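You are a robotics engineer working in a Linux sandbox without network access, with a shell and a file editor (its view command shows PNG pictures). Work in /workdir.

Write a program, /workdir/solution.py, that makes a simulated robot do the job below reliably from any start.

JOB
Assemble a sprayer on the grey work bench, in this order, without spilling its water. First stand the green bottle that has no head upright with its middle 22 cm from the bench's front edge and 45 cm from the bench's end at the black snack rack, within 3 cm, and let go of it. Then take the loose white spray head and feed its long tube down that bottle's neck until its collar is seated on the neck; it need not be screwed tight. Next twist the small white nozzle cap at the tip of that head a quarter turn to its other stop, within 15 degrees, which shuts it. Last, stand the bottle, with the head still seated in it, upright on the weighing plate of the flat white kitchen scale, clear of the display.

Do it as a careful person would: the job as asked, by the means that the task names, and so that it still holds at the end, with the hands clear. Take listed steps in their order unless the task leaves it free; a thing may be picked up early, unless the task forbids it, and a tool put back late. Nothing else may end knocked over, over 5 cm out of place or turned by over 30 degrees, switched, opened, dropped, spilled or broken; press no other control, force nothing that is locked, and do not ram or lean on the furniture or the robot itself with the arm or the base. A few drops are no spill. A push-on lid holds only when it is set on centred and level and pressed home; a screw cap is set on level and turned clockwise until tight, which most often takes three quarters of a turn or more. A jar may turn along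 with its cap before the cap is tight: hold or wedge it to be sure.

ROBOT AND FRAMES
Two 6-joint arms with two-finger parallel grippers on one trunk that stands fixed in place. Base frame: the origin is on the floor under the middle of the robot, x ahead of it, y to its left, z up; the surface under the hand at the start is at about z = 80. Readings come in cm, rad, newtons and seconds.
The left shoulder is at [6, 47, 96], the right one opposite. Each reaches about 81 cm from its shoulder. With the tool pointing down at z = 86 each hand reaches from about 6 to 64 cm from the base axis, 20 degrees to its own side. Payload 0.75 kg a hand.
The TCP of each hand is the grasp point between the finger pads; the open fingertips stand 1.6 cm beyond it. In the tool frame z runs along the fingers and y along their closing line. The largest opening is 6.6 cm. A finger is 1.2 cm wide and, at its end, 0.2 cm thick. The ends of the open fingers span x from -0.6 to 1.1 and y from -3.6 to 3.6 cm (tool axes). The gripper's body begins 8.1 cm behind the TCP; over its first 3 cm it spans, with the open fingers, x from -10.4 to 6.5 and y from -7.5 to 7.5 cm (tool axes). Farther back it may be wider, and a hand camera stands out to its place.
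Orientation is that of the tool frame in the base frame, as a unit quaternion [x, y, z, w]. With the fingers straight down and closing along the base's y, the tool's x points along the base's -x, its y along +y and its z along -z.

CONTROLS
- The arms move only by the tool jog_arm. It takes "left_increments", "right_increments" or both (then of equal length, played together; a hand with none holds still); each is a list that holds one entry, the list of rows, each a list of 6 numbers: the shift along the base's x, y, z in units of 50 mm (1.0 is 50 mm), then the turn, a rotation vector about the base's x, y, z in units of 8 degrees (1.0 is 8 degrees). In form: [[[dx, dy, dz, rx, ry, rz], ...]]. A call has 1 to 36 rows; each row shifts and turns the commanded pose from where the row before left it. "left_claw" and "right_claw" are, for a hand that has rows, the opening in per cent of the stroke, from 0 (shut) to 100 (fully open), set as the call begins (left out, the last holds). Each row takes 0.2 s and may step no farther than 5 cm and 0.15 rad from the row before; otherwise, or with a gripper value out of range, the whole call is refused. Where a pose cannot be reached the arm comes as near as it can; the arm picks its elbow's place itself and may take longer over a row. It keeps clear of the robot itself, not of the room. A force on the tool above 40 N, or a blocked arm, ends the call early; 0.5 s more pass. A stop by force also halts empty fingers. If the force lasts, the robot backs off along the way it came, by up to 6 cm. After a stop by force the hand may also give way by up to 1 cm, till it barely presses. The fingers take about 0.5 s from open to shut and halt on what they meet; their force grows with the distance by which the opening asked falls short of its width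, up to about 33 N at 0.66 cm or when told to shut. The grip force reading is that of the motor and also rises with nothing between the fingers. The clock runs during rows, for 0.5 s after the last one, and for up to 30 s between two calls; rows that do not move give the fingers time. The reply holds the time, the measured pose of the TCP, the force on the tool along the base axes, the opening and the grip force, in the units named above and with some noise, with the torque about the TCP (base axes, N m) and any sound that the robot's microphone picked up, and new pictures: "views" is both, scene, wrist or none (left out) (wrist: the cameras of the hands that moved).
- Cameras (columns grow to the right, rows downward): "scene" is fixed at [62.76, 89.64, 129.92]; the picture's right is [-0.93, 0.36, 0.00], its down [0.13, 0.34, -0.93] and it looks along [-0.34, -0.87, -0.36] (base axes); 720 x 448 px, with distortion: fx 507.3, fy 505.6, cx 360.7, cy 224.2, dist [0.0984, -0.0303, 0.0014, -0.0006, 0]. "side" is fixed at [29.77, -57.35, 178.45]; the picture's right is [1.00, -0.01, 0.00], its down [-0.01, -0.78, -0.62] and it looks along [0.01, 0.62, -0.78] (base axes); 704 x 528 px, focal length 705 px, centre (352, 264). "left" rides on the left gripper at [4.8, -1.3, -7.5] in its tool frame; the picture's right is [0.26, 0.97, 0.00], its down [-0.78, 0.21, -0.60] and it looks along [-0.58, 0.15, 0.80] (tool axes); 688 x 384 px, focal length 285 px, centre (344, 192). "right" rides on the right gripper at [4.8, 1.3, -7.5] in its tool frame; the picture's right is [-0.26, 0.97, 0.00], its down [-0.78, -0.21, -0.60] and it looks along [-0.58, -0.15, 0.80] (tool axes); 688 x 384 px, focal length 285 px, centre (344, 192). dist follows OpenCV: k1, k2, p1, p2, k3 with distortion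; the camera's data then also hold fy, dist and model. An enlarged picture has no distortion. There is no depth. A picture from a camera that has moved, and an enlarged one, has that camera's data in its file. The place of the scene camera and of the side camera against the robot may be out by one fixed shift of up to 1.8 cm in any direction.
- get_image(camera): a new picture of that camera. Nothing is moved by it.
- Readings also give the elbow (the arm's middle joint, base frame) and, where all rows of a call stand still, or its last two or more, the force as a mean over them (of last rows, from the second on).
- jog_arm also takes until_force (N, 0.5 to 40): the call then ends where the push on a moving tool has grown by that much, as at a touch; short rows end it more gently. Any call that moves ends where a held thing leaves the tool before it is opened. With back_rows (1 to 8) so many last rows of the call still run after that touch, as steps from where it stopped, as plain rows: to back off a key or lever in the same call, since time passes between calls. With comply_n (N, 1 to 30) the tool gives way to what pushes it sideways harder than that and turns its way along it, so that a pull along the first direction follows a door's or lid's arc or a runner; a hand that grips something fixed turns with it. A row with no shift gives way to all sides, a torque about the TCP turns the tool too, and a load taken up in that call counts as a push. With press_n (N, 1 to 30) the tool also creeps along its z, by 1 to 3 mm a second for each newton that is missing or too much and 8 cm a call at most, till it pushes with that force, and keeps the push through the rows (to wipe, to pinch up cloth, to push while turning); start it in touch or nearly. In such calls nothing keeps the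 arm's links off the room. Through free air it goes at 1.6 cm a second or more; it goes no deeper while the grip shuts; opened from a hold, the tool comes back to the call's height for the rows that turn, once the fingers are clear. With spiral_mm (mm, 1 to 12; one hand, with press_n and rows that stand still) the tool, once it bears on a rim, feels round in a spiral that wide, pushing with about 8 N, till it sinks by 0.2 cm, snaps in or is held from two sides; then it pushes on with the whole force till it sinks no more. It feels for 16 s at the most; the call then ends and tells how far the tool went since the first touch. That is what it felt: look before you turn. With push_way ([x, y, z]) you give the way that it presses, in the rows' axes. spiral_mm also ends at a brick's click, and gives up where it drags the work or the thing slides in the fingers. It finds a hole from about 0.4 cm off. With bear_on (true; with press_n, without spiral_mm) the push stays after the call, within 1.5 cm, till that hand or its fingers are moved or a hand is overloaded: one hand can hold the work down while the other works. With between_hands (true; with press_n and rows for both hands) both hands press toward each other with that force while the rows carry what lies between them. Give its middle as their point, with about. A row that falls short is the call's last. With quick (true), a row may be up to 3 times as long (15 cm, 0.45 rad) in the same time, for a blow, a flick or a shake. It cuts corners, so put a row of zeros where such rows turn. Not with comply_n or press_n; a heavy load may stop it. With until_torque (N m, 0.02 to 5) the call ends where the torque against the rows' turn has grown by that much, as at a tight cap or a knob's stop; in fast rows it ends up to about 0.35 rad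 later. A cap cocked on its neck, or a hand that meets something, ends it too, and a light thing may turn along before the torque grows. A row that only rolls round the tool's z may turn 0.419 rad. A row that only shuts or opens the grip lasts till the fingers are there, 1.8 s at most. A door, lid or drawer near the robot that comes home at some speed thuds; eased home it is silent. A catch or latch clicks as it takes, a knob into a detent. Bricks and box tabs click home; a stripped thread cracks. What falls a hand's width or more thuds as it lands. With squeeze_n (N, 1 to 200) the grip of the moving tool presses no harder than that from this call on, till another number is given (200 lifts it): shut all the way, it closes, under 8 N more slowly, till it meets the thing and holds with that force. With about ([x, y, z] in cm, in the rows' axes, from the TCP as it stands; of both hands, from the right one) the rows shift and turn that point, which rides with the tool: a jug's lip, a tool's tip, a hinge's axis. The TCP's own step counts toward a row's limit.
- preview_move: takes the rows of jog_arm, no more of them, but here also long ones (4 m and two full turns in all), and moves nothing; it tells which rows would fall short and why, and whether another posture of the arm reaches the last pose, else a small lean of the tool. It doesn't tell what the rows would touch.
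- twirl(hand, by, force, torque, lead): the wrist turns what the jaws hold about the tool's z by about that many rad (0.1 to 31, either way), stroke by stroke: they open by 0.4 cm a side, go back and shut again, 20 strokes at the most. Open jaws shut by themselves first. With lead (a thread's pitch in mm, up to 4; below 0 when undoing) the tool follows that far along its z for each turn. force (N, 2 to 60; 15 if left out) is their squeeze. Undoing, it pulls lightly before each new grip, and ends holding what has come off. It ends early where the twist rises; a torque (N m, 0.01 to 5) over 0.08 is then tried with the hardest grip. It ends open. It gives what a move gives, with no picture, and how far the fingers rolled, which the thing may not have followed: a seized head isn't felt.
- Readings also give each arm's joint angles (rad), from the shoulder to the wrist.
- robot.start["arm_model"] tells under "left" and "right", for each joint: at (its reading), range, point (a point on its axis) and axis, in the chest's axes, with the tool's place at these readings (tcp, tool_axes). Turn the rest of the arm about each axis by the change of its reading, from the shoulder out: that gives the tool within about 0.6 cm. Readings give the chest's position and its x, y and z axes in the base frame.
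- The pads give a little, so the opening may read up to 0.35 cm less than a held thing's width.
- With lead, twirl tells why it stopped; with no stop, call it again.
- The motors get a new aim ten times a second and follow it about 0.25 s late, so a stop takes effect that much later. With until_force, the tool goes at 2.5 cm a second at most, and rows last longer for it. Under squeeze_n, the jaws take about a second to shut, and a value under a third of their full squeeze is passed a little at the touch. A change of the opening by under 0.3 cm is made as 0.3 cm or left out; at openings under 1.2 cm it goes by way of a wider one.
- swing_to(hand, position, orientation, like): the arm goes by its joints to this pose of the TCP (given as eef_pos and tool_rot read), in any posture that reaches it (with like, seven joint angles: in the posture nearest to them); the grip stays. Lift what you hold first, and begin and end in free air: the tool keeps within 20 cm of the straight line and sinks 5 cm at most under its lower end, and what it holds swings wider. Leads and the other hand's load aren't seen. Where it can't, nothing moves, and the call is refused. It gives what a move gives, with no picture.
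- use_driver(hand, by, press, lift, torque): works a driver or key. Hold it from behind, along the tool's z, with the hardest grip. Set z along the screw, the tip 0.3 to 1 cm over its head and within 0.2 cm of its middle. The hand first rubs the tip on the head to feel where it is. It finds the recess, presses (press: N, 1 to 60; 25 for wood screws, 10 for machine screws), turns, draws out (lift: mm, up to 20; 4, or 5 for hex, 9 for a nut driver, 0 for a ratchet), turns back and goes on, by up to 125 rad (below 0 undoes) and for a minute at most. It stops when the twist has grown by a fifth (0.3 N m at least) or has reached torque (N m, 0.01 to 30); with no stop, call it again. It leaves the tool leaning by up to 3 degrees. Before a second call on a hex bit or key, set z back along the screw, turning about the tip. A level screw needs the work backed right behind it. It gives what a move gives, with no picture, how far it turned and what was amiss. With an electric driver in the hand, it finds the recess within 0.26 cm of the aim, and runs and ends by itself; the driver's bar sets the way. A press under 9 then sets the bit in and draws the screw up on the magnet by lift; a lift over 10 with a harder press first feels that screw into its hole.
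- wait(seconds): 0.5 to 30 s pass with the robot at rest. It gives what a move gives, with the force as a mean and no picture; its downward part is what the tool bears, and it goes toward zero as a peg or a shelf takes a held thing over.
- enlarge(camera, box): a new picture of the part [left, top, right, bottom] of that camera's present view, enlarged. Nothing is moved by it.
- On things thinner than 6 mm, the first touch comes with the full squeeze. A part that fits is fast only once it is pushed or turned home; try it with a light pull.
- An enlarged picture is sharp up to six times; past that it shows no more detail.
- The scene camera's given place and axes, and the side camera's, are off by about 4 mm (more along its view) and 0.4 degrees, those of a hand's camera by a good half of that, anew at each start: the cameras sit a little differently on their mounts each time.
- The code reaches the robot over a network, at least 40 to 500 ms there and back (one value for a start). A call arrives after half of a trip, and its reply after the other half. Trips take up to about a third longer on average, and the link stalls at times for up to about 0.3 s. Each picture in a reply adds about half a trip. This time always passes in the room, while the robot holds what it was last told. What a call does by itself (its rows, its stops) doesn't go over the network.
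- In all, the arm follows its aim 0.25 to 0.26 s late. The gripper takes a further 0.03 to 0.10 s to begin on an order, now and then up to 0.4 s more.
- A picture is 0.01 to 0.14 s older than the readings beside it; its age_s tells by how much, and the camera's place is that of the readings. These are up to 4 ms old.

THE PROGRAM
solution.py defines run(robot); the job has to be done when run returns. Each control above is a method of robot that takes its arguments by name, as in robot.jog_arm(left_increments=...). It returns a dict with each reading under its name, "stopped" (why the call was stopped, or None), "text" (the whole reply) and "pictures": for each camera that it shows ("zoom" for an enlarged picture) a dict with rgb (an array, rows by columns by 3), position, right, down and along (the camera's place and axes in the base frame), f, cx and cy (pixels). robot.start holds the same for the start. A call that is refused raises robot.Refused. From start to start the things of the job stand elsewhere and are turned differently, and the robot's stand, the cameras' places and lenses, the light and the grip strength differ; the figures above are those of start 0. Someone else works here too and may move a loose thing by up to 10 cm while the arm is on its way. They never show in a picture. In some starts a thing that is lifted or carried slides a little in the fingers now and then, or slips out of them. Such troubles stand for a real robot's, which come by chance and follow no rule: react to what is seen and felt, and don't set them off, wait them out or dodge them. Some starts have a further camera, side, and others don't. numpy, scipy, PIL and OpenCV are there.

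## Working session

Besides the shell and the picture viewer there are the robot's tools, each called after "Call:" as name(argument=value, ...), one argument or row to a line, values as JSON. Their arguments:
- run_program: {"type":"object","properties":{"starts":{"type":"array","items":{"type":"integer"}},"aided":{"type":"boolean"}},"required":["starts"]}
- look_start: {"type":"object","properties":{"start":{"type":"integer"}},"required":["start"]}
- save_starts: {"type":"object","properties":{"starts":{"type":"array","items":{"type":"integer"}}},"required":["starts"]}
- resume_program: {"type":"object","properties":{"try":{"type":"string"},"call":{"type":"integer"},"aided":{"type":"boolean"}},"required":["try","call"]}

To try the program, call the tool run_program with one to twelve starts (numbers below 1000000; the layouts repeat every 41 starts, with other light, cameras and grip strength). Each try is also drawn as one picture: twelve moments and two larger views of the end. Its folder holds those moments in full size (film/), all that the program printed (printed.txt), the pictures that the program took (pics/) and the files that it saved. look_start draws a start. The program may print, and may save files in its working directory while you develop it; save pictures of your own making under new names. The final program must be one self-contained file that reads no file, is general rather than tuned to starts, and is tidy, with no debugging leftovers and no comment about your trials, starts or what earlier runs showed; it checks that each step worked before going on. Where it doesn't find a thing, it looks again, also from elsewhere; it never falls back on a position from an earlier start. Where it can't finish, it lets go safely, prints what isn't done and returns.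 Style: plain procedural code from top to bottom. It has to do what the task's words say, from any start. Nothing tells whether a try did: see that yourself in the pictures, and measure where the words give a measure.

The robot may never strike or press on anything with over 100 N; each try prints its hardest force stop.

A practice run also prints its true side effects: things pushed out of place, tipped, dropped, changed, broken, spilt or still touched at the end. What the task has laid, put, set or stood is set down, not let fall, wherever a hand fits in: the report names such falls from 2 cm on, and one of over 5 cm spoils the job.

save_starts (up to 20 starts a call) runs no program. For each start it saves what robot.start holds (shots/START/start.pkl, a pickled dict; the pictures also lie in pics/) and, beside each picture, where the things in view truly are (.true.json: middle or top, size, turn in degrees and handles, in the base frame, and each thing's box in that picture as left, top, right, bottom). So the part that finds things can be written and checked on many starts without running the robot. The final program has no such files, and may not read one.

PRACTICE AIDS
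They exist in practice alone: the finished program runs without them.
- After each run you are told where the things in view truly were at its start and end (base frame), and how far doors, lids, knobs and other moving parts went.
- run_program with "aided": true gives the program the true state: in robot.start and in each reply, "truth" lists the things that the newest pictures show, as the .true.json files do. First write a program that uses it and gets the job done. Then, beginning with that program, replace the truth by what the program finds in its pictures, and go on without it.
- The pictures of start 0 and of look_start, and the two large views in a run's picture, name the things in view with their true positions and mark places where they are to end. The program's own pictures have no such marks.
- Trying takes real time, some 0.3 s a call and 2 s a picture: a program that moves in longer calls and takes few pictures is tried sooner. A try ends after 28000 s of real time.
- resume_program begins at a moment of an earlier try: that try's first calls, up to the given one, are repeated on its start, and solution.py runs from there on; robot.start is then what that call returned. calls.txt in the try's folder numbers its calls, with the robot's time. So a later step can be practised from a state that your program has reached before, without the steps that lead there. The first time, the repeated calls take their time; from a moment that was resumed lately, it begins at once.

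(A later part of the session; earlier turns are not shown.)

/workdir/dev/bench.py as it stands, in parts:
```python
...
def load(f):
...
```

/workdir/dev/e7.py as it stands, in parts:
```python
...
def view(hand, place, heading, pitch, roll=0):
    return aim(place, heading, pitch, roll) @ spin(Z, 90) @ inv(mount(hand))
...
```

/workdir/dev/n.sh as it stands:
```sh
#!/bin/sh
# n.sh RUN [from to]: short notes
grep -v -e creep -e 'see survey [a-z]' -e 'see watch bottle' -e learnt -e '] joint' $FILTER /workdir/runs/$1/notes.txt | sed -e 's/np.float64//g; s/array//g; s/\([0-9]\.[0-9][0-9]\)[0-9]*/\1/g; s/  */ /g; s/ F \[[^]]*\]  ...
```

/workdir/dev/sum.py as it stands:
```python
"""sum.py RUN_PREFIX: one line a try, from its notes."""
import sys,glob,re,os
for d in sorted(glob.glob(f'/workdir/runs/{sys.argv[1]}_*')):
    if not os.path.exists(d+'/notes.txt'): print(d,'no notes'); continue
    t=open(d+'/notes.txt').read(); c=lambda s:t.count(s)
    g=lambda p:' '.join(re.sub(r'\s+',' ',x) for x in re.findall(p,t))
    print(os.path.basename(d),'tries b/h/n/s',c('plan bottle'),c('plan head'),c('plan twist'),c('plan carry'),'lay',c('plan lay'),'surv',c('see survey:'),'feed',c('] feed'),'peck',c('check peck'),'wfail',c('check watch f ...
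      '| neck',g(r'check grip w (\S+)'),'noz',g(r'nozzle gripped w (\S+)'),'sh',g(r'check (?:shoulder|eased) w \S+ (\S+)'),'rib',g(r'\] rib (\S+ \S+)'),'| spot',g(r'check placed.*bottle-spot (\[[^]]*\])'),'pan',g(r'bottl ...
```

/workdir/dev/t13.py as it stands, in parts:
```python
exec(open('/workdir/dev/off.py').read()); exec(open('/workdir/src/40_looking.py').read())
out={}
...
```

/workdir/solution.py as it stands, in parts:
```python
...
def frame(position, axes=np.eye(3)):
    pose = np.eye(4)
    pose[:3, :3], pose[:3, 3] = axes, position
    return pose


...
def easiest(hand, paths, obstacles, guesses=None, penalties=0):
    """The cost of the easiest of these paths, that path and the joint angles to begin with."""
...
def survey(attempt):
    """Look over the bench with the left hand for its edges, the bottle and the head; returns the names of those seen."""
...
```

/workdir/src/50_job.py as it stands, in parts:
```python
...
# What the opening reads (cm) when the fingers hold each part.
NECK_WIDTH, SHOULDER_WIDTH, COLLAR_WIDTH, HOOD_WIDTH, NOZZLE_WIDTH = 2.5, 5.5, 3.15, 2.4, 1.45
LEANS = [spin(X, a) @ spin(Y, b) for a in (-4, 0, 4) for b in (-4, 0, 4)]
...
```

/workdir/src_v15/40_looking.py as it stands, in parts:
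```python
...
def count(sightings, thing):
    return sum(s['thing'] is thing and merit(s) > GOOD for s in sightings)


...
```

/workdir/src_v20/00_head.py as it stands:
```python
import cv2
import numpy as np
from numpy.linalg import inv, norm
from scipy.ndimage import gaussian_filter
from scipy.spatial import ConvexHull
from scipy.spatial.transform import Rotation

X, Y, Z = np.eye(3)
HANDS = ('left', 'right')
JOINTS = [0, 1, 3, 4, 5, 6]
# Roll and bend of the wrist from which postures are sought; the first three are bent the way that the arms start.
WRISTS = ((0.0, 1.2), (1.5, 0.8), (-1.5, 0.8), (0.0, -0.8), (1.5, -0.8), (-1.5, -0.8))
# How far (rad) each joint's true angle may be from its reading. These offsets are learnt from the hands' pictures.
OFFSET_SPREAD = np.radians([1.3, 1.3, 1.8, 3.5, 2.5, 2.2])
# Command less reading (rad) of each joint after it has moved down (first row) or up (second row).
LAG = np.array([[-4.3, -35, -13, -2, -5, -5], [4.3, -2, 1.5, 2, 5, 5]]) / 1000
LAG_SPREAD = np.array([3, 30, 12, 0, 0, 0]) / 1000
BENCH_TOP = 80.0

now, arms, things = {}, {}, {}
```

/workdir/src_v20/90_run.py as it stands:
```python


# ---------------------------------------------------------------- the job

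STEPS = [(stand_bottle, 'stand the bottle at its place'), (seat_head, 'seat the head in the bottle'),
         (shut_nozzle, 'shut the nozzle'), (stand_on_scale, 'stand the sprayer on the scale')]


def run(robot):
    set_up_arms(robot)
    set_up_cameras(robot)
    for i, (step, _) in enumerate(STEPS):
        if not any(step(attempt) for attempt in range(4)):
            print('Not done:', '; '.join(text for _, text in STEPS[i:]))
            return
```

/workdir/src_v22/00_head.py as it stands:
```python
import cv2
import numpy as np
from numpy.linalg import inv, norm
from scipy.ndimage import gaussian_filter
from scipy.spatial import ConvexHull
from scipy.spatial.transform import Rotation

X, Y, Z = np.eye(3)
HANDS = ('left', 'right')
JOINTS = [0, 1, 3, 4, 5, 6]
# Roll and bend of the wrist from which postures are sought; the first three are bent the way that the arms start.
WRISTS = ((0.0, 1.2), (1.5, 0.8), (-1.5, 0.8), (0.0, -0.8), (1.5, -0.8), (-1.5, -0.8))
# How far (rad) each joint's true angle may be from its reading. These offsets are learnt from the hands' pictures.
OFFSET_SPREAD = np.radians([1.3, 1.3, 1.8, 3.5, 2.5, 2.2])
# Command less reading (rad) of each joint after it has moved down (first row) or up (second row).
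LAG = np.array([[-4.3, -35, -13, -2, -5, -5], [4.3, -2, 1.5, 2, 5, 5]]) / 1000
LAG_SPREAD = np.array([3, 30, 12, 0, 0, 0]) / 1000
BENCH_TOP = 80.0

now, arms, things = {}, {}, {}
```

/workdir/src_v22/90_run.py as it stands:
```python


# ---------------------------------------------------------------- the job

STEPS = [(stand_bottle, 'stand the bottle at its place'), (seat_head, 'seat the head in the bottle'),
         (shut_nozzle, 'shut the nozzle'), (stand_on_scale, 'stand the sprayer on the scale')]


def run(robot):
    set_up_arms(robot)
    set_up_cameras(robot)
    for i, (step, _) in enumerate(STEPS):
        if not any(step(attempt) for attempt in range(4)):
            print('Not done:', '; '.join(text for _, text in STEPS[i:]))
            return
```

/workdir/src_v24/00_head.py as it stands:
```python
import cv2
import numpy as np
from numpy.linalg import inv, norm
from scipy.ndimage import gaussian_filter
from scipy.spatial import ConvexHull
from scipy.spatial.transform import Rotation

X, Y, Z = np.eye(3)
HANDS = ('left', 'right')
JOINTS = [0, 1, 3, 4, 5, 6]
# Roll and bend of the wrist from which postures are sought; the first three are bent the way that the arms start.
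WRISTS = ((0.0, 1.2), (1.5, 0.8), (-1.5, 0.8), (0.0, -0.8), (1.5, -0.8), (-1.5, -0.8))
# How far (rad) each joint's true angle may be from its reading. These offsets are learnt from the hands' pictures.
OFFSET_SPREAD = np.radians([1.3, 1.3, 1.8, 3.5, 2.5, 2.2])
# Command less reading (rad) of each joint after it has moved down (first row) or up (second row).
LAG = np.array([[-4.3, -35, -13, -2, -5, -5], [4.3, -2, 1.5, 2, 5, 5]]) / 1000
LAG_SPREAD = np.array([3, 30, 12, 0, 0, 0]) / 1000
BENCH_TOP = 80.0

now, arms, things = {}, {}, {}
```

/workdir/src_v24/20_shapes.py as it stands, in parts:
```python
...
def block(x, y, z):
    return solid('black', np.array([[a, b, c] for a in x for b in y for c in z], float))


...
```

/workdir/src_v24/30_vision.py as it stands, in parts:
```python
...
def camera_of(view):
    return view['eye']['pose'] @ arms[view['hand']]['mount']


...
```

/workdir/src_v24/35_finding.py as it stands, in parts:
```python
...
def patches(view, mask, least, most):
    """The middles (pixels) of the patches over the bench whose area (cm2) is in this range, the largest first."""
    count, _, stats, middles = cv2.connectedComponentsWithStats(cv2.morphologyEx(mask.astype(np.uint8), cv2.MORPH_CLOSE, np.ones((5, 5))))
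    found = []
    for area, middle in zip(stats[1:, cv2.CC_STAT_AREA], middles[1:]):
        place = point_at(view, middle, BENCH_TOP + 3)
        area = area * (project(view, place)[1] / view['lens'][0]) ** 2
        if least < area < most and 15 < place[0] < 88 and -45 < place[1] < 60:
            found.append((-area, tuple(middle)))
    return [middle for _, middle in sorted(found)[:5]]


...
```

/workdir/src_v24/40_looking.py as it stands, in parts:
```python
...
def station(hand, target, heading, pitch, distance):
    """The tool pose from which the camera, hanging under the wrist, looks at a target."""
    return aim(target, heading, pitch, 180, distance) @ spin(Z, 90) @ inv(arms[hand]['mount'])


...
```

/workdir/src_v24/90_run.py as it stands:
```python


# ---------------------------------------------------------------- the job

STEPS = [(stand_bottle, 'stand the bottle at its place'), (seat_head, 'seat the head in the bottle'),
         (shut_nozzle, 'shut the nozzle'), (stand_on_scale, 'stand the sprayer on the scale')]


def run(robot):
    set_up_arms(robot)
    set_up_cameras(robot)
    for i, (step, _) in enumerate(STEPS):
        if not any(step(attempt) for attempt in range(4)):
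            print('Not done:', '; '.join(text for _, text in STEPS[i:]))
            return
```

```bash
cd /workdir; python3 dev/sum.py 024; grep -h "check watch failed" runs/024_*/notes.txt | wc -l
```

```text
024_start126 tries b/h/n/s 1 2 1 2 lay 1 surv 7 feed 2 peck 1 wfail 0 stop 3 ref 0 | neck 2.51 noz 1.46 sh 5.63 3.19 5.59 5.59 rib 1.19 10.705864 | spot [ 0.2 -0.2 0. ] pan [ 7. 23.6 0. ] [0.1 0.4 1.8]  
024_start127 tries b/h/n/s 1 1 1 1 lay 0 surv 3 feed 2 peck 1 wfail 0 stop 0 ref 0 | neck 2.38 noz 1.39 sh 5.44 5.41 rib 0.55 10.777356 | spot [ 0.3 -0.1 0. ] pan [0.4 0.4 1.8]  
024_start129 tries b/h/n/s 1 1 1 1 lay 0 surv 3 feed 3 peck 1 wfail 0 stop 0 ref 0 | neck 2.45 noz 1.47 sh 5.63 5.63 rib 0.80 17.90497 | spot [-0.1 -0.8 0. ] pan [ 0.8 -0.5 1.8]  
024_start130 tries b/h/n/s 1 1 1 1 lay 0 surv 3 feed 3 peck 6 wfail 0 stop 0 ref 1 | neck 2.46 noz 1.44 sh 5.05 5.05 rib 1.90 8.568394 | spot [-0.1 0.2 0. ] pan [0.6 0.1 1.8]  
024_start131 tries b/h/n/s 1 1 1 1 lay 0 surv 3 feed 2 peck 5 wfail 0 stop 0 ref 1 | neck 2.38 noz 1.43 sh 5.35 5.26 rib -4.10 16.445642 | spot [ 0.1 -1. 0. ] pan [ 0.8 -0.4 1.8]  
024_start132 tries b/h/n/s 1 1 1 1 lay 0 surv 3 feed 3 peck 1 wfail 0 stop 0 ref 0 | neck 2.37 noz 1.36 sh 5.36 5.36 rib 1.38 5.2085323 | spot [-0.2 0. 0. ] pan [0.6 0. 1.8]  
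024_start133 tries b/h/n/s 1 1 1 3 lay 0 surv 7 feed 2 peck 1 wfail 0 stop 1 ref 0 | neck 2.38 noz 1.40 sh 5.36 3.17 4.82 5.00 5.00 rib -0.38 14.597993 | spot [ 0.4 -0.1 0. ] pan [-0.7 26.7 0. ] [-0.8 26.8 0. ] [ 0.6 -0.3 1.8]  
024_start134 tries b/h/n/s 1 1 1 1 lay 0 surv 3 feed 2 peck 1 wfail 0 stop 0 ref 0 | neck 2.34 noz 1.48 sh 5.00 4.97 rib -0.74 18.104692 | spot [-0.1 0.1 0. ] pan [-0.2 0.7 1.8]  
024_start135 tries b/h/n/s 1 1 1 1 lay 0 surv 3 feed 2 peck 1 wfail 0 stop 0 ref 1 | neck 2.43 noz 1.44 sh 5.66 5.66 rib 1.48 8.533657 | spot [ 0.3 -1.1 0. ] pan [ 1.1 -0.2 1.8]  
024_start136 tries b/h/n/s 1 1 1 1 lay 0 surv 3 feed 2 peck 1 wfail 0 stop 0 ref 1 | neck 2.52 noz 1.47 sh 5.08 5.06 rib -3.44 18.264606 | spot [ 0.2 -1.4 0. ] pan [ 0.7 -0.1 1.8]  
0
```

```bash
cd /workdir; for s in 126 133; do echo == $s; W=250 sh dev/n.sh 024_start$s | grep -v -e "see survey" -e "see plate" | sed -n '/plan carry/,$p' | sed -e 's/ fit-true .*//' | head -36; done; for s in 130 134 136; do W=250 sh dev/n.sh 024_start$s | sed -n '/plan carry/,/check lifted/p' | sed -e 's/ rel .*//'; done
```

```text
== 126
[149 t=360] plan carry 0.23 [ 0.61 0.44 1.11 1. 0.89 -1.18]
[152 t=388] see close in 4: sprayer 0.65/176 [-0. 0.5 0. 0. -0. 0.7] eye [-0. -0. -0.1 -0.2 0.2 -0. ]
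[154 t=390] see close in 0: sprayer 0.66/174 [-0.1 0.5 0. 0. -0. 0.3] eye [ 0. 0. 0.1 0.1 0. -0. ]
[156 t=395] check shoulder w 6.59 5.63 z 90.32 TRUE bottle [49.5 6. 80. ] tilt 0 rel [-0.02 -0.04 0. ]
[158 t=400] stopped right stopped in row 6 (right hand): the held thing left the tool; the commanded pose is now the measured one
[158 t=400] check lifted w 6.59 3.19 z 93.98 TRUE bottle [49.2 6.3 80.1] tilt 1 rel [ 0.11 -0.06 -0.04]
[159 t=401] check down w 6.59 3.19 z 93.98 TRUE bottle [49.4 6.4 80. ] tilt 1 rel [ 0.03 -0.08 0.05]
[160 t=403] check eased w 6.59 3.19 z 94.34 TRUE bottle [49.6 6.5 80.4] tilt 1 rel [-0.02 -0.09 0.05]
[161 t=404] check opened w 6.59 6.59 z 94.40 TRUE bottle [49.6 6.6 80. ] tilt 0 rel [0.02 0.07 0. ]
[165 t=410] way [ -7.07 -23.79 -0. ]
[165 t=410] check final w 6.59 6.59 TRUE bottle [49.6 6.6 80. ] tilt 0 rel [0.02 0.07 0. ]
[170 t=422] plan carry 0.22 [ 0.64 0.46 1.07 0.99 0.9 -1.16]
[173 t=444] see close in 4: sprayer 0.70/183 [-1. 1.2 -0. 0. -0. 2. ] eye [-0. 0. -0.4 -0.2 1.2 -0.6]
[177 t=450] see close in 0: sprayer 0.73/185 [-1. 1.2 -0. -0. -0. 2. ] eye [-0. 0. 0. 0.2 0.1 0. ]
[182 t=458] check shoulder w 6.59 5.59 z 90.36 TRUE bottle [49.6 6.7 80. ] tilt 0 rel [-0.08 -0.03 0. ]
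[184 t=462] check lifted w 6.59 5.59 z 94.03 TRUE bottle [49.5 6.7 83.7] tilt 0 rel [ 0.04 0.01 -0.05]
[186 t=469] check lifted w 6.59 5.59 z 93.83 TRUE bottle [ 42.5 -16.5 83.4] tilt 1 rel [-0.11 -0.07 0. ]
[188 t=471] way [ 0.38 -0.72 -0. ]
[189 t=479] check down w 6.59 5.59 z 92.28 TRUE bottle [ 42.6 -16.5 81.9] tilt 1 rel [-0.07 0.19 -0.04]
[190 t=480] check eased w 6.59 5.59 z 92.26 TRUE bottle [ 42.7 -16.5 81.9] tilt 1 rel [-0.07 0.19 -0.04]
[191 t=482] check opened w 6.59 6.58 z 92.20 TRUE bottle [ 42.7 -16.6 81.8] tilt 0 rel [ 0.08 0.05 -0. ]
[195 t=487] way [-0.16 -0.29 -0. ]
[195 t=487] check final w 6.59 6.58 TRUE bottle [ 42.7 -16.6 81.8] tilt 0 rel [ 0.08 0.05 -0. ]
== 133
[103 t=227] plan carry 0.21 [ 0.7 0.45 1.09 1. 0.9 -1.17]
[106 t=253] see close in 4: sprayer 0.61/217 [ 0.2 0.2 0. -0. -0. 1.1] eye [-0. 0. -0.1 0.1 0.3 -0. ]
[108 t=256] see close in 0: sprayer 0.60/227 [ 0.2 0.2 0. -0. -0. 1.1] eye [0. 0. 0. 0.2 0.1 0. ]
[110 t=260] check shoulder w 6.59 5.36 z 90.63 TRUE bottle [44.5 10.7 80. ] tilt 0 rel [-0.08 0.06 0. ]
[112 t=265] stopped right stopped in row 7 (right hand): the held thing left the tool; the commanded pose is now the measured one
[112 t=265] check lifted w 6.59 3.17 z 95.14 TRUE bottle [44.5 10.9 80.1] tilt 1 rel [-0.05 0. 0. ]
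[113 t=267] check down w 6.59 3.17 z 95.15 TRUE bottle [44.8 11.2 80.1] tilt 2 rel [-0.12 -0.17 -0.01]
[114 t=269] check eased w 6.59 3.17 z 95.18 TRUE bottle [44.9 11.1 80.2] tilt 2 rel [-0.22 -0.17 -0.01]
[115 t=270] check opened w 6.59 6.59 z 95.77 TRUE bottle [45.1 11.3 80. ] tilt 0 rel [-0.12 -0.03 0. ]
[119 t=276] way [ 0.68 -26.85 -0. ]
[119 t=276] check final w 6.59 6.59 TRUE bottle [45.1 11.3 80. ] tilt 0 rel [-0.12 -0.03 0. ]
[124 t=288] plan carry 0.21 [ 0.69 0.47 1.07 0.99 0.9 -1.15]
[127 t=310] see close in 4: sprayer 0.63/208 [ 1.1 -0.4 0. 0. -0. 0.6] eye [ 0.1 -0.1 -0.7 -0.7 0.6 -0.7]
[129 t=313] see close in 0: sprayer 0.62/230 [ 1.1 -0.4 0. -0. -0. 0.5] eye [ 0. 0. -0. 0.2 0.1 0. ]
[132 t=319] check shoulder w 6.59 4.82 z 90.77 TRUE bottle [45. 11.4 80. ] tilt 0 rel [ 0.03 -0.02 0. ]
[133 t=320] check opened w 6.59 6.59 z 90.77 TRUE bottle [45. 11.4 80. ] tilt 0 rel [-0.07 -0.02 0. ]
[135 t=324] way None
[135 t=324] check final w 6.59 6.59 TRUE bottle [45. 11.4 80. ] tilt 0 rel [-0.07 -0.02 0. ]
[142 t=336] plan carry 0.21 [ 0.69 0.47 1.06 0.99 0.9 -1.15]
[145 t=361] see close in 4: sprayer 0.63/216 [ 1. -0.3 0. 0. -0. 0.5] eye [ 0.1 -0.1 -0.6 -0.8 0.7 -0.7]
[147 t=364] see close in 0: sprayer 0.61/213 [ 0.9 -0.4 0. -0. -0. 0. ] eye [ 0. 0.1 -0. 0.4 0.2 0. ]
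[149 t=368] check shoulder w 6.59 5.00 z 90.40 TRUE bottle [45.1 11.4 80. ] tilt 0 rel [-0.02 -0.03 0. ]
[151 t=373] check lifted w 6.59 5.00 z 94.14 TRUE bottle [45.1 11.4 83.8] tilt 1 rel [-0.07 -0.12 0. ]
[153 t=380] check lifted w 6.59 5.00 z 93.63 TRUE bottle [ 46.1 -15.8 83.2] tilt 1 rel [-0.05 0. 0. ]
[155 t=382] way [ 0. 0.12 -0. ]
[156 t=390] check down w 6.59 5.00 z 92.25 TRUE bottle [ 46.3 -15.7 81.8] tilt 0 rel [ 0.06 -0.05 0.06]
[157 t=391] check eased w 6.59 5.00 z 92.24 TRUE bottle [ 46.4 -15.7 81.8] tilt 0 rel [-0.04 -0.05 0.06]
[158 t=393] check opened w 6.59 6.59 z 92.24 TRUE bottle [ 46.4 -15.7 81.8] tilt 0 rel [-0.01 -0.01 -0. ]
[162 t=398] way [-0.62 0.44 -0. ]
[162 t=398] check final w 6.59 6.59 TRUE bottle [ 46.4 -15.7 81.8] tilt 0 rel [-0.01 -0.01 -0. ]
[184 t=385] plan carry 0.21 [ 0.79 0.35 1.26 0.9 0.65 -1.03]
[187 t=412] see close in 4: sprayer 0.56/182 [-0.2 0.3 -0. 0. 0. -1.2] eye [-0. -0. -0.1 -0.2 -0. -0. ]
[189 t=415] see close in 0: sprayer 0.61/171 [-0.3 0.4 -0. 0. -0. 0.2] eye [-0. 0. 0.1 0.1 0.2 -0. ]
[191 t=420] check shoulder w 6.59 5.05 z 90.40 TRUE bottle [44.2 11.1 80. ] tilt 0
[193 t=424] check lifted w 6.59 5.05 z 93.57 TRUE bottle [44.2 11. 83.2] tilt 1
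[100 t=215] plan carry 0.27 [ 0.74 0.4 1.29 1.3 0.56 -1.4 ]
[103 t=244] see close in 4: sprayer 0.61/267 [-0.3 -0.5 -0. 0. -0. -0.2] eye [-0. -0. -0. -0.1 0.2 -0. ]
[105 t=247] see close in 0: sprayer 0.59/273 [-0.3 -0.3 -0. 0. -0. -0.3] eye [-0. -0. 0.1 -0.1 0.3 -0.1]
[107 t=252] check shoulder w 6.55 5.00 z 90.38 TRUE bottle [48.7 11.6 80. ] tilt 0
[109 t=256] check lifted w 6.55 5.00 z 93.61 TRUE bottle [48.8 11.5 83.2] tilt 0
[97 t=250] plan carry 0.19 [ 0.64 0.47 1.06 1.08 1.11 -1.3 ]
[100 t=278] see close in 4: sprayer 0.55/287 [-0.7 0.1 -0. -0. -0. 1.1] eye [-0. 0. 0. 0.1 0.4 -0.1]
[102 t=281] see close in 0: sprayer 0.66/264 [-0.7 0.1 -0. 0. -0. 1.6] eye [-0. -0. 0.1 -0.1 0.2 -0. ]
[106 t=290] check shoulder w 6.59 5.08 z 90.26 TRUE bottle [44.2 9.7 80. ] tilt 1
[108 t=294] check lifted w 6.59 5.08 z 93.63 TRUE bottle [44.3 9.6 83.4] tilt 1
```

```bash
cd /workdir; W=200 sh dev/n.sh 024_start126 | sed -n '/plan lay/,/check seated/p' | sed -e 's/ fit-true .*//' | head -30
```

```text
[24 t=66] plan lay 0.23 [ 1.36 -0.23 1.83 -0.86 1.71 1.72] [ 0.7 0.31 -0.64] [-0.04 0.58 -0.81] [36.96 30.01 82.11]
[27 t=75] see close in 4: head 0.71/322 [ 0.3 -0.4 0.2 0.2 0.4 -0.1] eye [-0. -0. 0. -0. -0. -0.]
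[30 t=79] see close in 0: head 0.72/314 [ 0.3 -0.3 0.2 0.2 0.3 -0.7] eye [ 0. -0. 0.1 -0. -0.1 0. ]
[36 t=94] check lay head w 3.28 6.59 TRUE bottle [49.2 5.8 80. ] tilt 0 tcp in head [-0.47 0.53 0.4 ]
[37 t=96] check laid head w 3.23 6.59 TRUE bottle [49.2 5.8 80. ] tilt 0 tcp in head [-0.4 0.57 0.46]
[39 t=102] stopped left left hand out of reach, approached as far as the arm can
[49 t=114] see survey: bottle 0.53/118 bottle 0.54/130 bottle 0.55/68 head 0.64/225 head 0.68/147 head 0.71/235 head 0.71/261 edge 0.56/47 edge 0.67/75 edge 0.73/118 edge 0.76/123 edge 0.72/150
[49 t=114] plan head 1.89 76.20 [0.47 0. 1.33 0.06 1.79 1.96] [ 1.01 0.35 1.54 -1.88 0.82 2.01] [ 0. -1. 0.] [42, 98]
[52 t=149] see close in 4: head 0.75/318 [ 0.3 -0.4 0.2 0.6 -0.4 -0.7] eye [-0. 0. -0.1 0.1 0.3 0. ]
[55 t=153] see close in 0: head 0.76/251 [ 0.3 -0.4 0.2 0.6 -0.4 -0.7] eye [-0. 0. -0. 0. 0. -0.]
[58 t=158] check grip head w 3.23 6.59 TRUE bottle [49.2 5.8 80. ] tilt 0 tcp in head [-0.42 0.77 0.17]
[59 t=161] stopped left stopped in row 6 (left hand): the held thing left the tool; the commanded pose is now the measured one
[64 t=170] check seated w 6.59 6.59 TRUE bottle [49.2 5.8 80. ] tilt 0 rel [-13.52 20.91 -11.63]
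```

```bash
cd /workdir; sed -i 's/= 2.5, 5.5, 3.15, 2.4, 1.45/= 2.5, 5.25, 3.15, 2.4, 1.45/' src/50_job.py; cat > dev/t39.py <<'EOF'
import pickle,glob,numpy as np,sys
for f in sorted(glob.glob('/workdir/runs/0[12]*/log.pkl')):
    try: L=pickle.load(open(f,'rb'))
    except Exception as e: continue
    if L[0][0]!='start': continue
    last={}; out=[]
    for i,(n,k,r) in enumerate(L):
        for t in r.get('truth',[]):
            if t['name'] in ('green spray bottle','hooded spray head','kitchen scale pan'):
                p=np.array(t.get('centre',t.get('top')))
                if t['name'] in last and np.linalg.norm((p-last[t['name']][0])[:2])>2.5 and 'left_gripper_width' in r:
                    j=last[t['name']][1]
                    w=min(min(x[2].get('left_gripper_width',9),x[2].get('right_gripper_width',9)) for x in L[j:i+1])
                    if w>6 : out.append((t['name'],j,i,n,(p-last[t['name']][0]).round(1).tolist()))
                last[t['name']]=(p,i)
    if out: print(f.split('/')[-2],out)
print('done')
EOF
python3 dev/t39.py
```

```text
done
```

```bash
cd /workdir; cat > dev/t39.py <<'EOF'
import pickle,glob,numpy as np,sys
for f in sorted(glob.glob('/workdir/runs/0*/log.pkl')):
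    try: L=pickle.load(open(f,'rb'))
    except Exception as e: continue
    if not isinstance(L,list) or not isinstance(L[0],tuple) or L[0][0]!='start': continue
    last={}; out=[]
    for i,(n,k,r) in enumerate(L):
        for t in r.get('truth',[]):
            if t['name'] in ('green spray bottle','hooded spray head','kitchen scale pan'):
                p=np.array(t.get('centre',t.get('top')))
                if t['name'] in last and np.linalg.norm((p-last[t['name']][0])[:2])>1.5:
                    j=last[t['name']][1]
                    gf=max(max(x[2].get('left_grip_force',0),x[2].get('right_grip_force',0)) for x in L[j:i+1])
                    if gf<6 or 'scale' in t['name']: out.append((t['name'],j,i,n,(p-last[t['name']][0]).round(1).tolist()))
                last[t['name']]=(p,i)
    if out: print(f.split('/')[-2],out)
print('done')
EOF
python3 dev/t39.py | cut -c1-300; grep -l "left the tool" runs/*/notes.txt; ls runs | wc -l; grep -il "someone\|moved by" runs/*/*.txt | head
```

```text
012_start22 [('hooded spray head', 34, 35, 'jog_arm', [-22.9, 27.5, -5.0])]
016_start22 [('green spray bottle', 260, 261, 'jog_arm', [-8.4, 0.9, 16.9]), ('hooded spray head', 260, 261, 'jog_arm', [-8.3, 0.8, 16.9])]
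016_start8 [('hooded spray head', 28, 29, 'jog_arm', [4.0, -0.3, -0.4])]
017_start4 [('green spray bottle', 140, 141, 'jog_arm', [-0.2, -4.1, -0.4]), ('hooded spray head', 140, 141, 'jog_arm', [-0.8, -4.4, -0.3])]
done
runs/017_start4/notes.txt
runs/020_start106/notes.txt
runs/022_start114/notes.txt
runs/024_start126/notes.txt
runs/024_start133/notes.txt
84
```

```bash
cd /workdir; python3 - <<'EOF'
def sub(p,a,b):
    s=open(p).read(); assert s.count(a)==1,(p,a,s.count(a)); open(p,'w').write(s.replace(a,b))
s=open('src/00_head.py').read()
if not s.startswith('"""'):
    open('src/00_head.py','w').write('''"""Assemble the sprayer: place the bottle, seat the head in it, shut the nozzle and stand it on the scale.

Everything is found with the hands' cameras, by fitting the outlines of simple shapes to the edges in the pictures.
The same fits correct the joints' readings. Each step is checked by sight and, if it failed, tried again from a new survey.
Lengths are in cm; poses are 4 x 4 matrices in the base frame.
"""
'''+s)
sub('src/90_run.py','for attempt in range(4)','for attempt in range(5)')
EOF
sh dev/build.sh final; python3 - <<'EOF'
import ast,re
src=open('/workdir/solution.py').read(); t=ast.parse(src)
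defs=[]
for n in t.body:
    if isinstance(n,ast.FunctionDef): defs.append(n.name)
    if isinstance(n,ast.Assign): defs+=[x.id for tg in n.targets for x in ast.walk(tg) if isinstance(x,ast.Name)]
loads=[x.id for x in ast.walk(t) if isinstance(x,ast.Name) and isinstance(x.ctx,ast.Load)]
print('unused',[d for d in defs if d not in loads])
print('used once',[d for d in defs if loads.count(d)==1])
for f in [n for n in ast.walk(t) if isinstance(n,ast.FunctionDef)]:
    st={x.id for x in ast.walk(f) if isinstance(x,ast.Name) and isinstance(x.ctx,ast.Store)}|{a.arg for a in f.args.args}
    ld={x.id for x in ast.walk(f) if isinstance(x,ast.Name) and isinstance(x.ctx,ast.Load)}
    if st-ld-{'_'}: print(f.name,st-ld-{'_'})
import builtins
allst={x.id for x in ast.walk(t) if isinstance(x,ast.Name) and isinstance(x.ctx,ast.Store)}|{a.arg for a in ast.walk(t) if isinstance(a,ast.arg)}|set(defs)|set(dir(builtins))|{(a.asname or a.name) for n in t.body if isinstance(n,(ast.Import,ast.ImportFrom)) for a in n.names}
print('undefined',set(loads)-allst)
print('longest',sorted(len(l) for l in src.splitlines())[-8:], sum(len(l)>140 for l in src.splitlines()))
print([l for l in src.splitlines() if re.search(r'truth|note\(|record\(|check\(|open\(|print\(|dev',l) and 'develop' not in l])
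EOF
```

```text
1353 solution.py
unused ['run']
used once ['LAG_SPREAD', 'set_up_arms', 'rod', 'fingertips', 'TRIGGER', 'SPRAYER', 'SCALE', 'FURNITURE', 'TRUNK', 'white_balance', 'RESTS', 'PERCHES', 'LYING', 'set_up_cameras', 'shifted', 'park', 'alike', 'SHOULDER_WIDTH', 'HOOD_WIDTH', 'NOZZLE_WIDTH', 'LEANS', 'GRASPS', 'hidden', 'plan_watch', 'lay_on_side', 'feed_tube', 'is_seated', 'set_collar', 'put_back', 'take_collar', 'leave_collar', 'is_shut', 'shut_nozzle', 'SHOULDER', 'TAPER', 'carry_over', 'stand_on_scale']
patches {'count'}
undefined set()
longest [143, 144, 145, 145, 145, 146, 148, 150] 9
["            print('Not done:', '; '.join(text for _, text in STEPS[i:]))"]
```

```bash
cd /workdir; sed -i 's/    count, _, stats, middles = cv2/    _, _, stats, middles = cv2/' src/35_finding.py; sh dev/build.sh final; awk 'length>140 {print NR": "$0}' solution.py
```

```text
1353 solution.py
348: BOTTLE = [solid('green', lathe([(3.5, 0), (3.9, 0.3), (4.1, 0.8), (4.17, 2), (3.87, 4.5), (3.29, 7.5), (2.62, 10), (2.1, 11.3), (1.35, 12.5)], 32)),
353: HOOD = [solid('white', slab([(5.15, 3.95), (5.1, 6.27), (2.1, 6.77), (-1.4, 6.5), (-2.1, 6.17), (-3.6, 4.92), (-3.65, 4.1), (-2.5, 3.8)], 1.22)),
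376: GRIPPER = [block((-2.7, 2.7), (-7.5, 7.5), (-13, -8)), block((-10.4, 6.5), (-2.7, 2.7), (-13, -7.5)), block((-4.5, 4.5), (-4.5, 4.5), (-26, -8))]
534:             way = np.c_[view['lens'][0] * normals, -((pixels - view['lens'][1:]) * normals).sum(1)] / depth[:, None] @ camera_of(view)[:3, :3].T
653:     seeds += [bottle['pose'] @ frame(SEAT * Z) @ spin(Z, heading) @ perch for bottle in bottles for heading in range(0, 360, 12) for perch in PERCHES]
851:     places = ((10, 8 + sideways), 0), ((10, 30 + sideways), 0), ((19, 58 + sideways / 3), sideways - 50), ((18, 38 + sideways / 3), 20 - sideways)
962:           + [(aim([0, 0, 0.6], side, pitch, roll, 0.45), COLLAR_WIDTH, 5.4) for side in (-90, 90) for pitch in (0, 12) for roll in (0, 180)])
1001:     obstacles += [hand_body('left', backed(over_neck(heading, height) @ grasp, back)) for height, back in ((HOVER, 0), (7, 0), (0, 0), (0, 8))]
1003:     places = {turn: easiest('right', [[station('right', target, middle + turn, pitch, distance)] for pitch in (26, 15) for distance in (31, 36)],
```

```bash
cd /workdir; python3 - <<'EOF'
def sub(p,a,b):
    p='src/'+p; s=open(p).read(); assert s.count(a)==1,(p,a,s.count(a)); open(p,'w').write(s.replace(a,b))
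sub('20_shapes.py',"(3.87, 4.5), (3.29, 7.5), (2.62, 10)","(3.87, 4.5),\n                                (3.29, 7.5), (2.62, 10)")
sub('20_shapes.py',"(-1.4, 6.5), (-2.1, 6.17)","(-1.4, 6.5),\n                             (-2.1, 6.17)")
sub('20_shapes.py',"(-13, -7.5)), block((-4.5, 4.5)","(-13, -7.5)),\n           block((-4.5, 4.5)")
sub('30_vision.py',"""            way = np.c_[view['lens'][0] * normals, -((pixels - view['lens'][1:]) * normals).sum(1)] / depth[:, None] @ camera_of(view)[:3, :3].T
""","""            way = np.c_[view['lens'][0] * normals, -((pixels - view['lens'][1:]) * normals).sum(1)] / depth[:, None]
            way = way @ camera_of(view)[:3, :3].T
""")
sub('35_finding.py',"@ perch for bottle in bottles","@ perch\n              for bottle in bottles")
sub('40_looking.py',"""    places = ((10, 8 + sideways), 0), ((10, 30 + sideways), 0), ((19, 58 + sideways / 3), sideways - 50), ((18, 38 + sideways / 3), 20 - sideways)
""","""    places = (((10, 8 + sideways), 0), ((10, 30 + sideways), 0),
              ((19, 58 + sideways / 3), sideways - 50), ((18, 38 + sideways / 3), 20 - sideways))
""")
sub('60_head.py',"COLLAR_WIDTH, 5.4) for side in","COLLAR_WIDTH, 5.4)\n             for side in")
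sub('60_head.py',"@ grasp, back)) for height, back in","@ grasp, back))\n                  for height, back in")
sub('60_head.py',"""    places = {turn: easiest('right', [[station('right', target, middle + turn, pitch, distance)] for pitch in (26, 15) for distance in (31, 36)],
                            obstacles, guesses) for turn in range(-48, 57, 8)}
""","""    places = {}
    for turn in range(-48, 57, 8):
        paths = [[station('right', target, middle + turn, pitch, distance)] for pitch in (26, 15) for distance in (31, 36)]
        places[turn] = easiest('right', paths, obstacles, guesses)
""")
EOF
sh dev/build.sh final; awk 'length>140' solution.py | wc -l; cp solution.py dev/final_025.py; cp -r src src_v25; md5sum solution.py
```

```text
1363 solution.py
0
9d58dc176461cd0bf28db4fb1d38ecbc  solution.py
```

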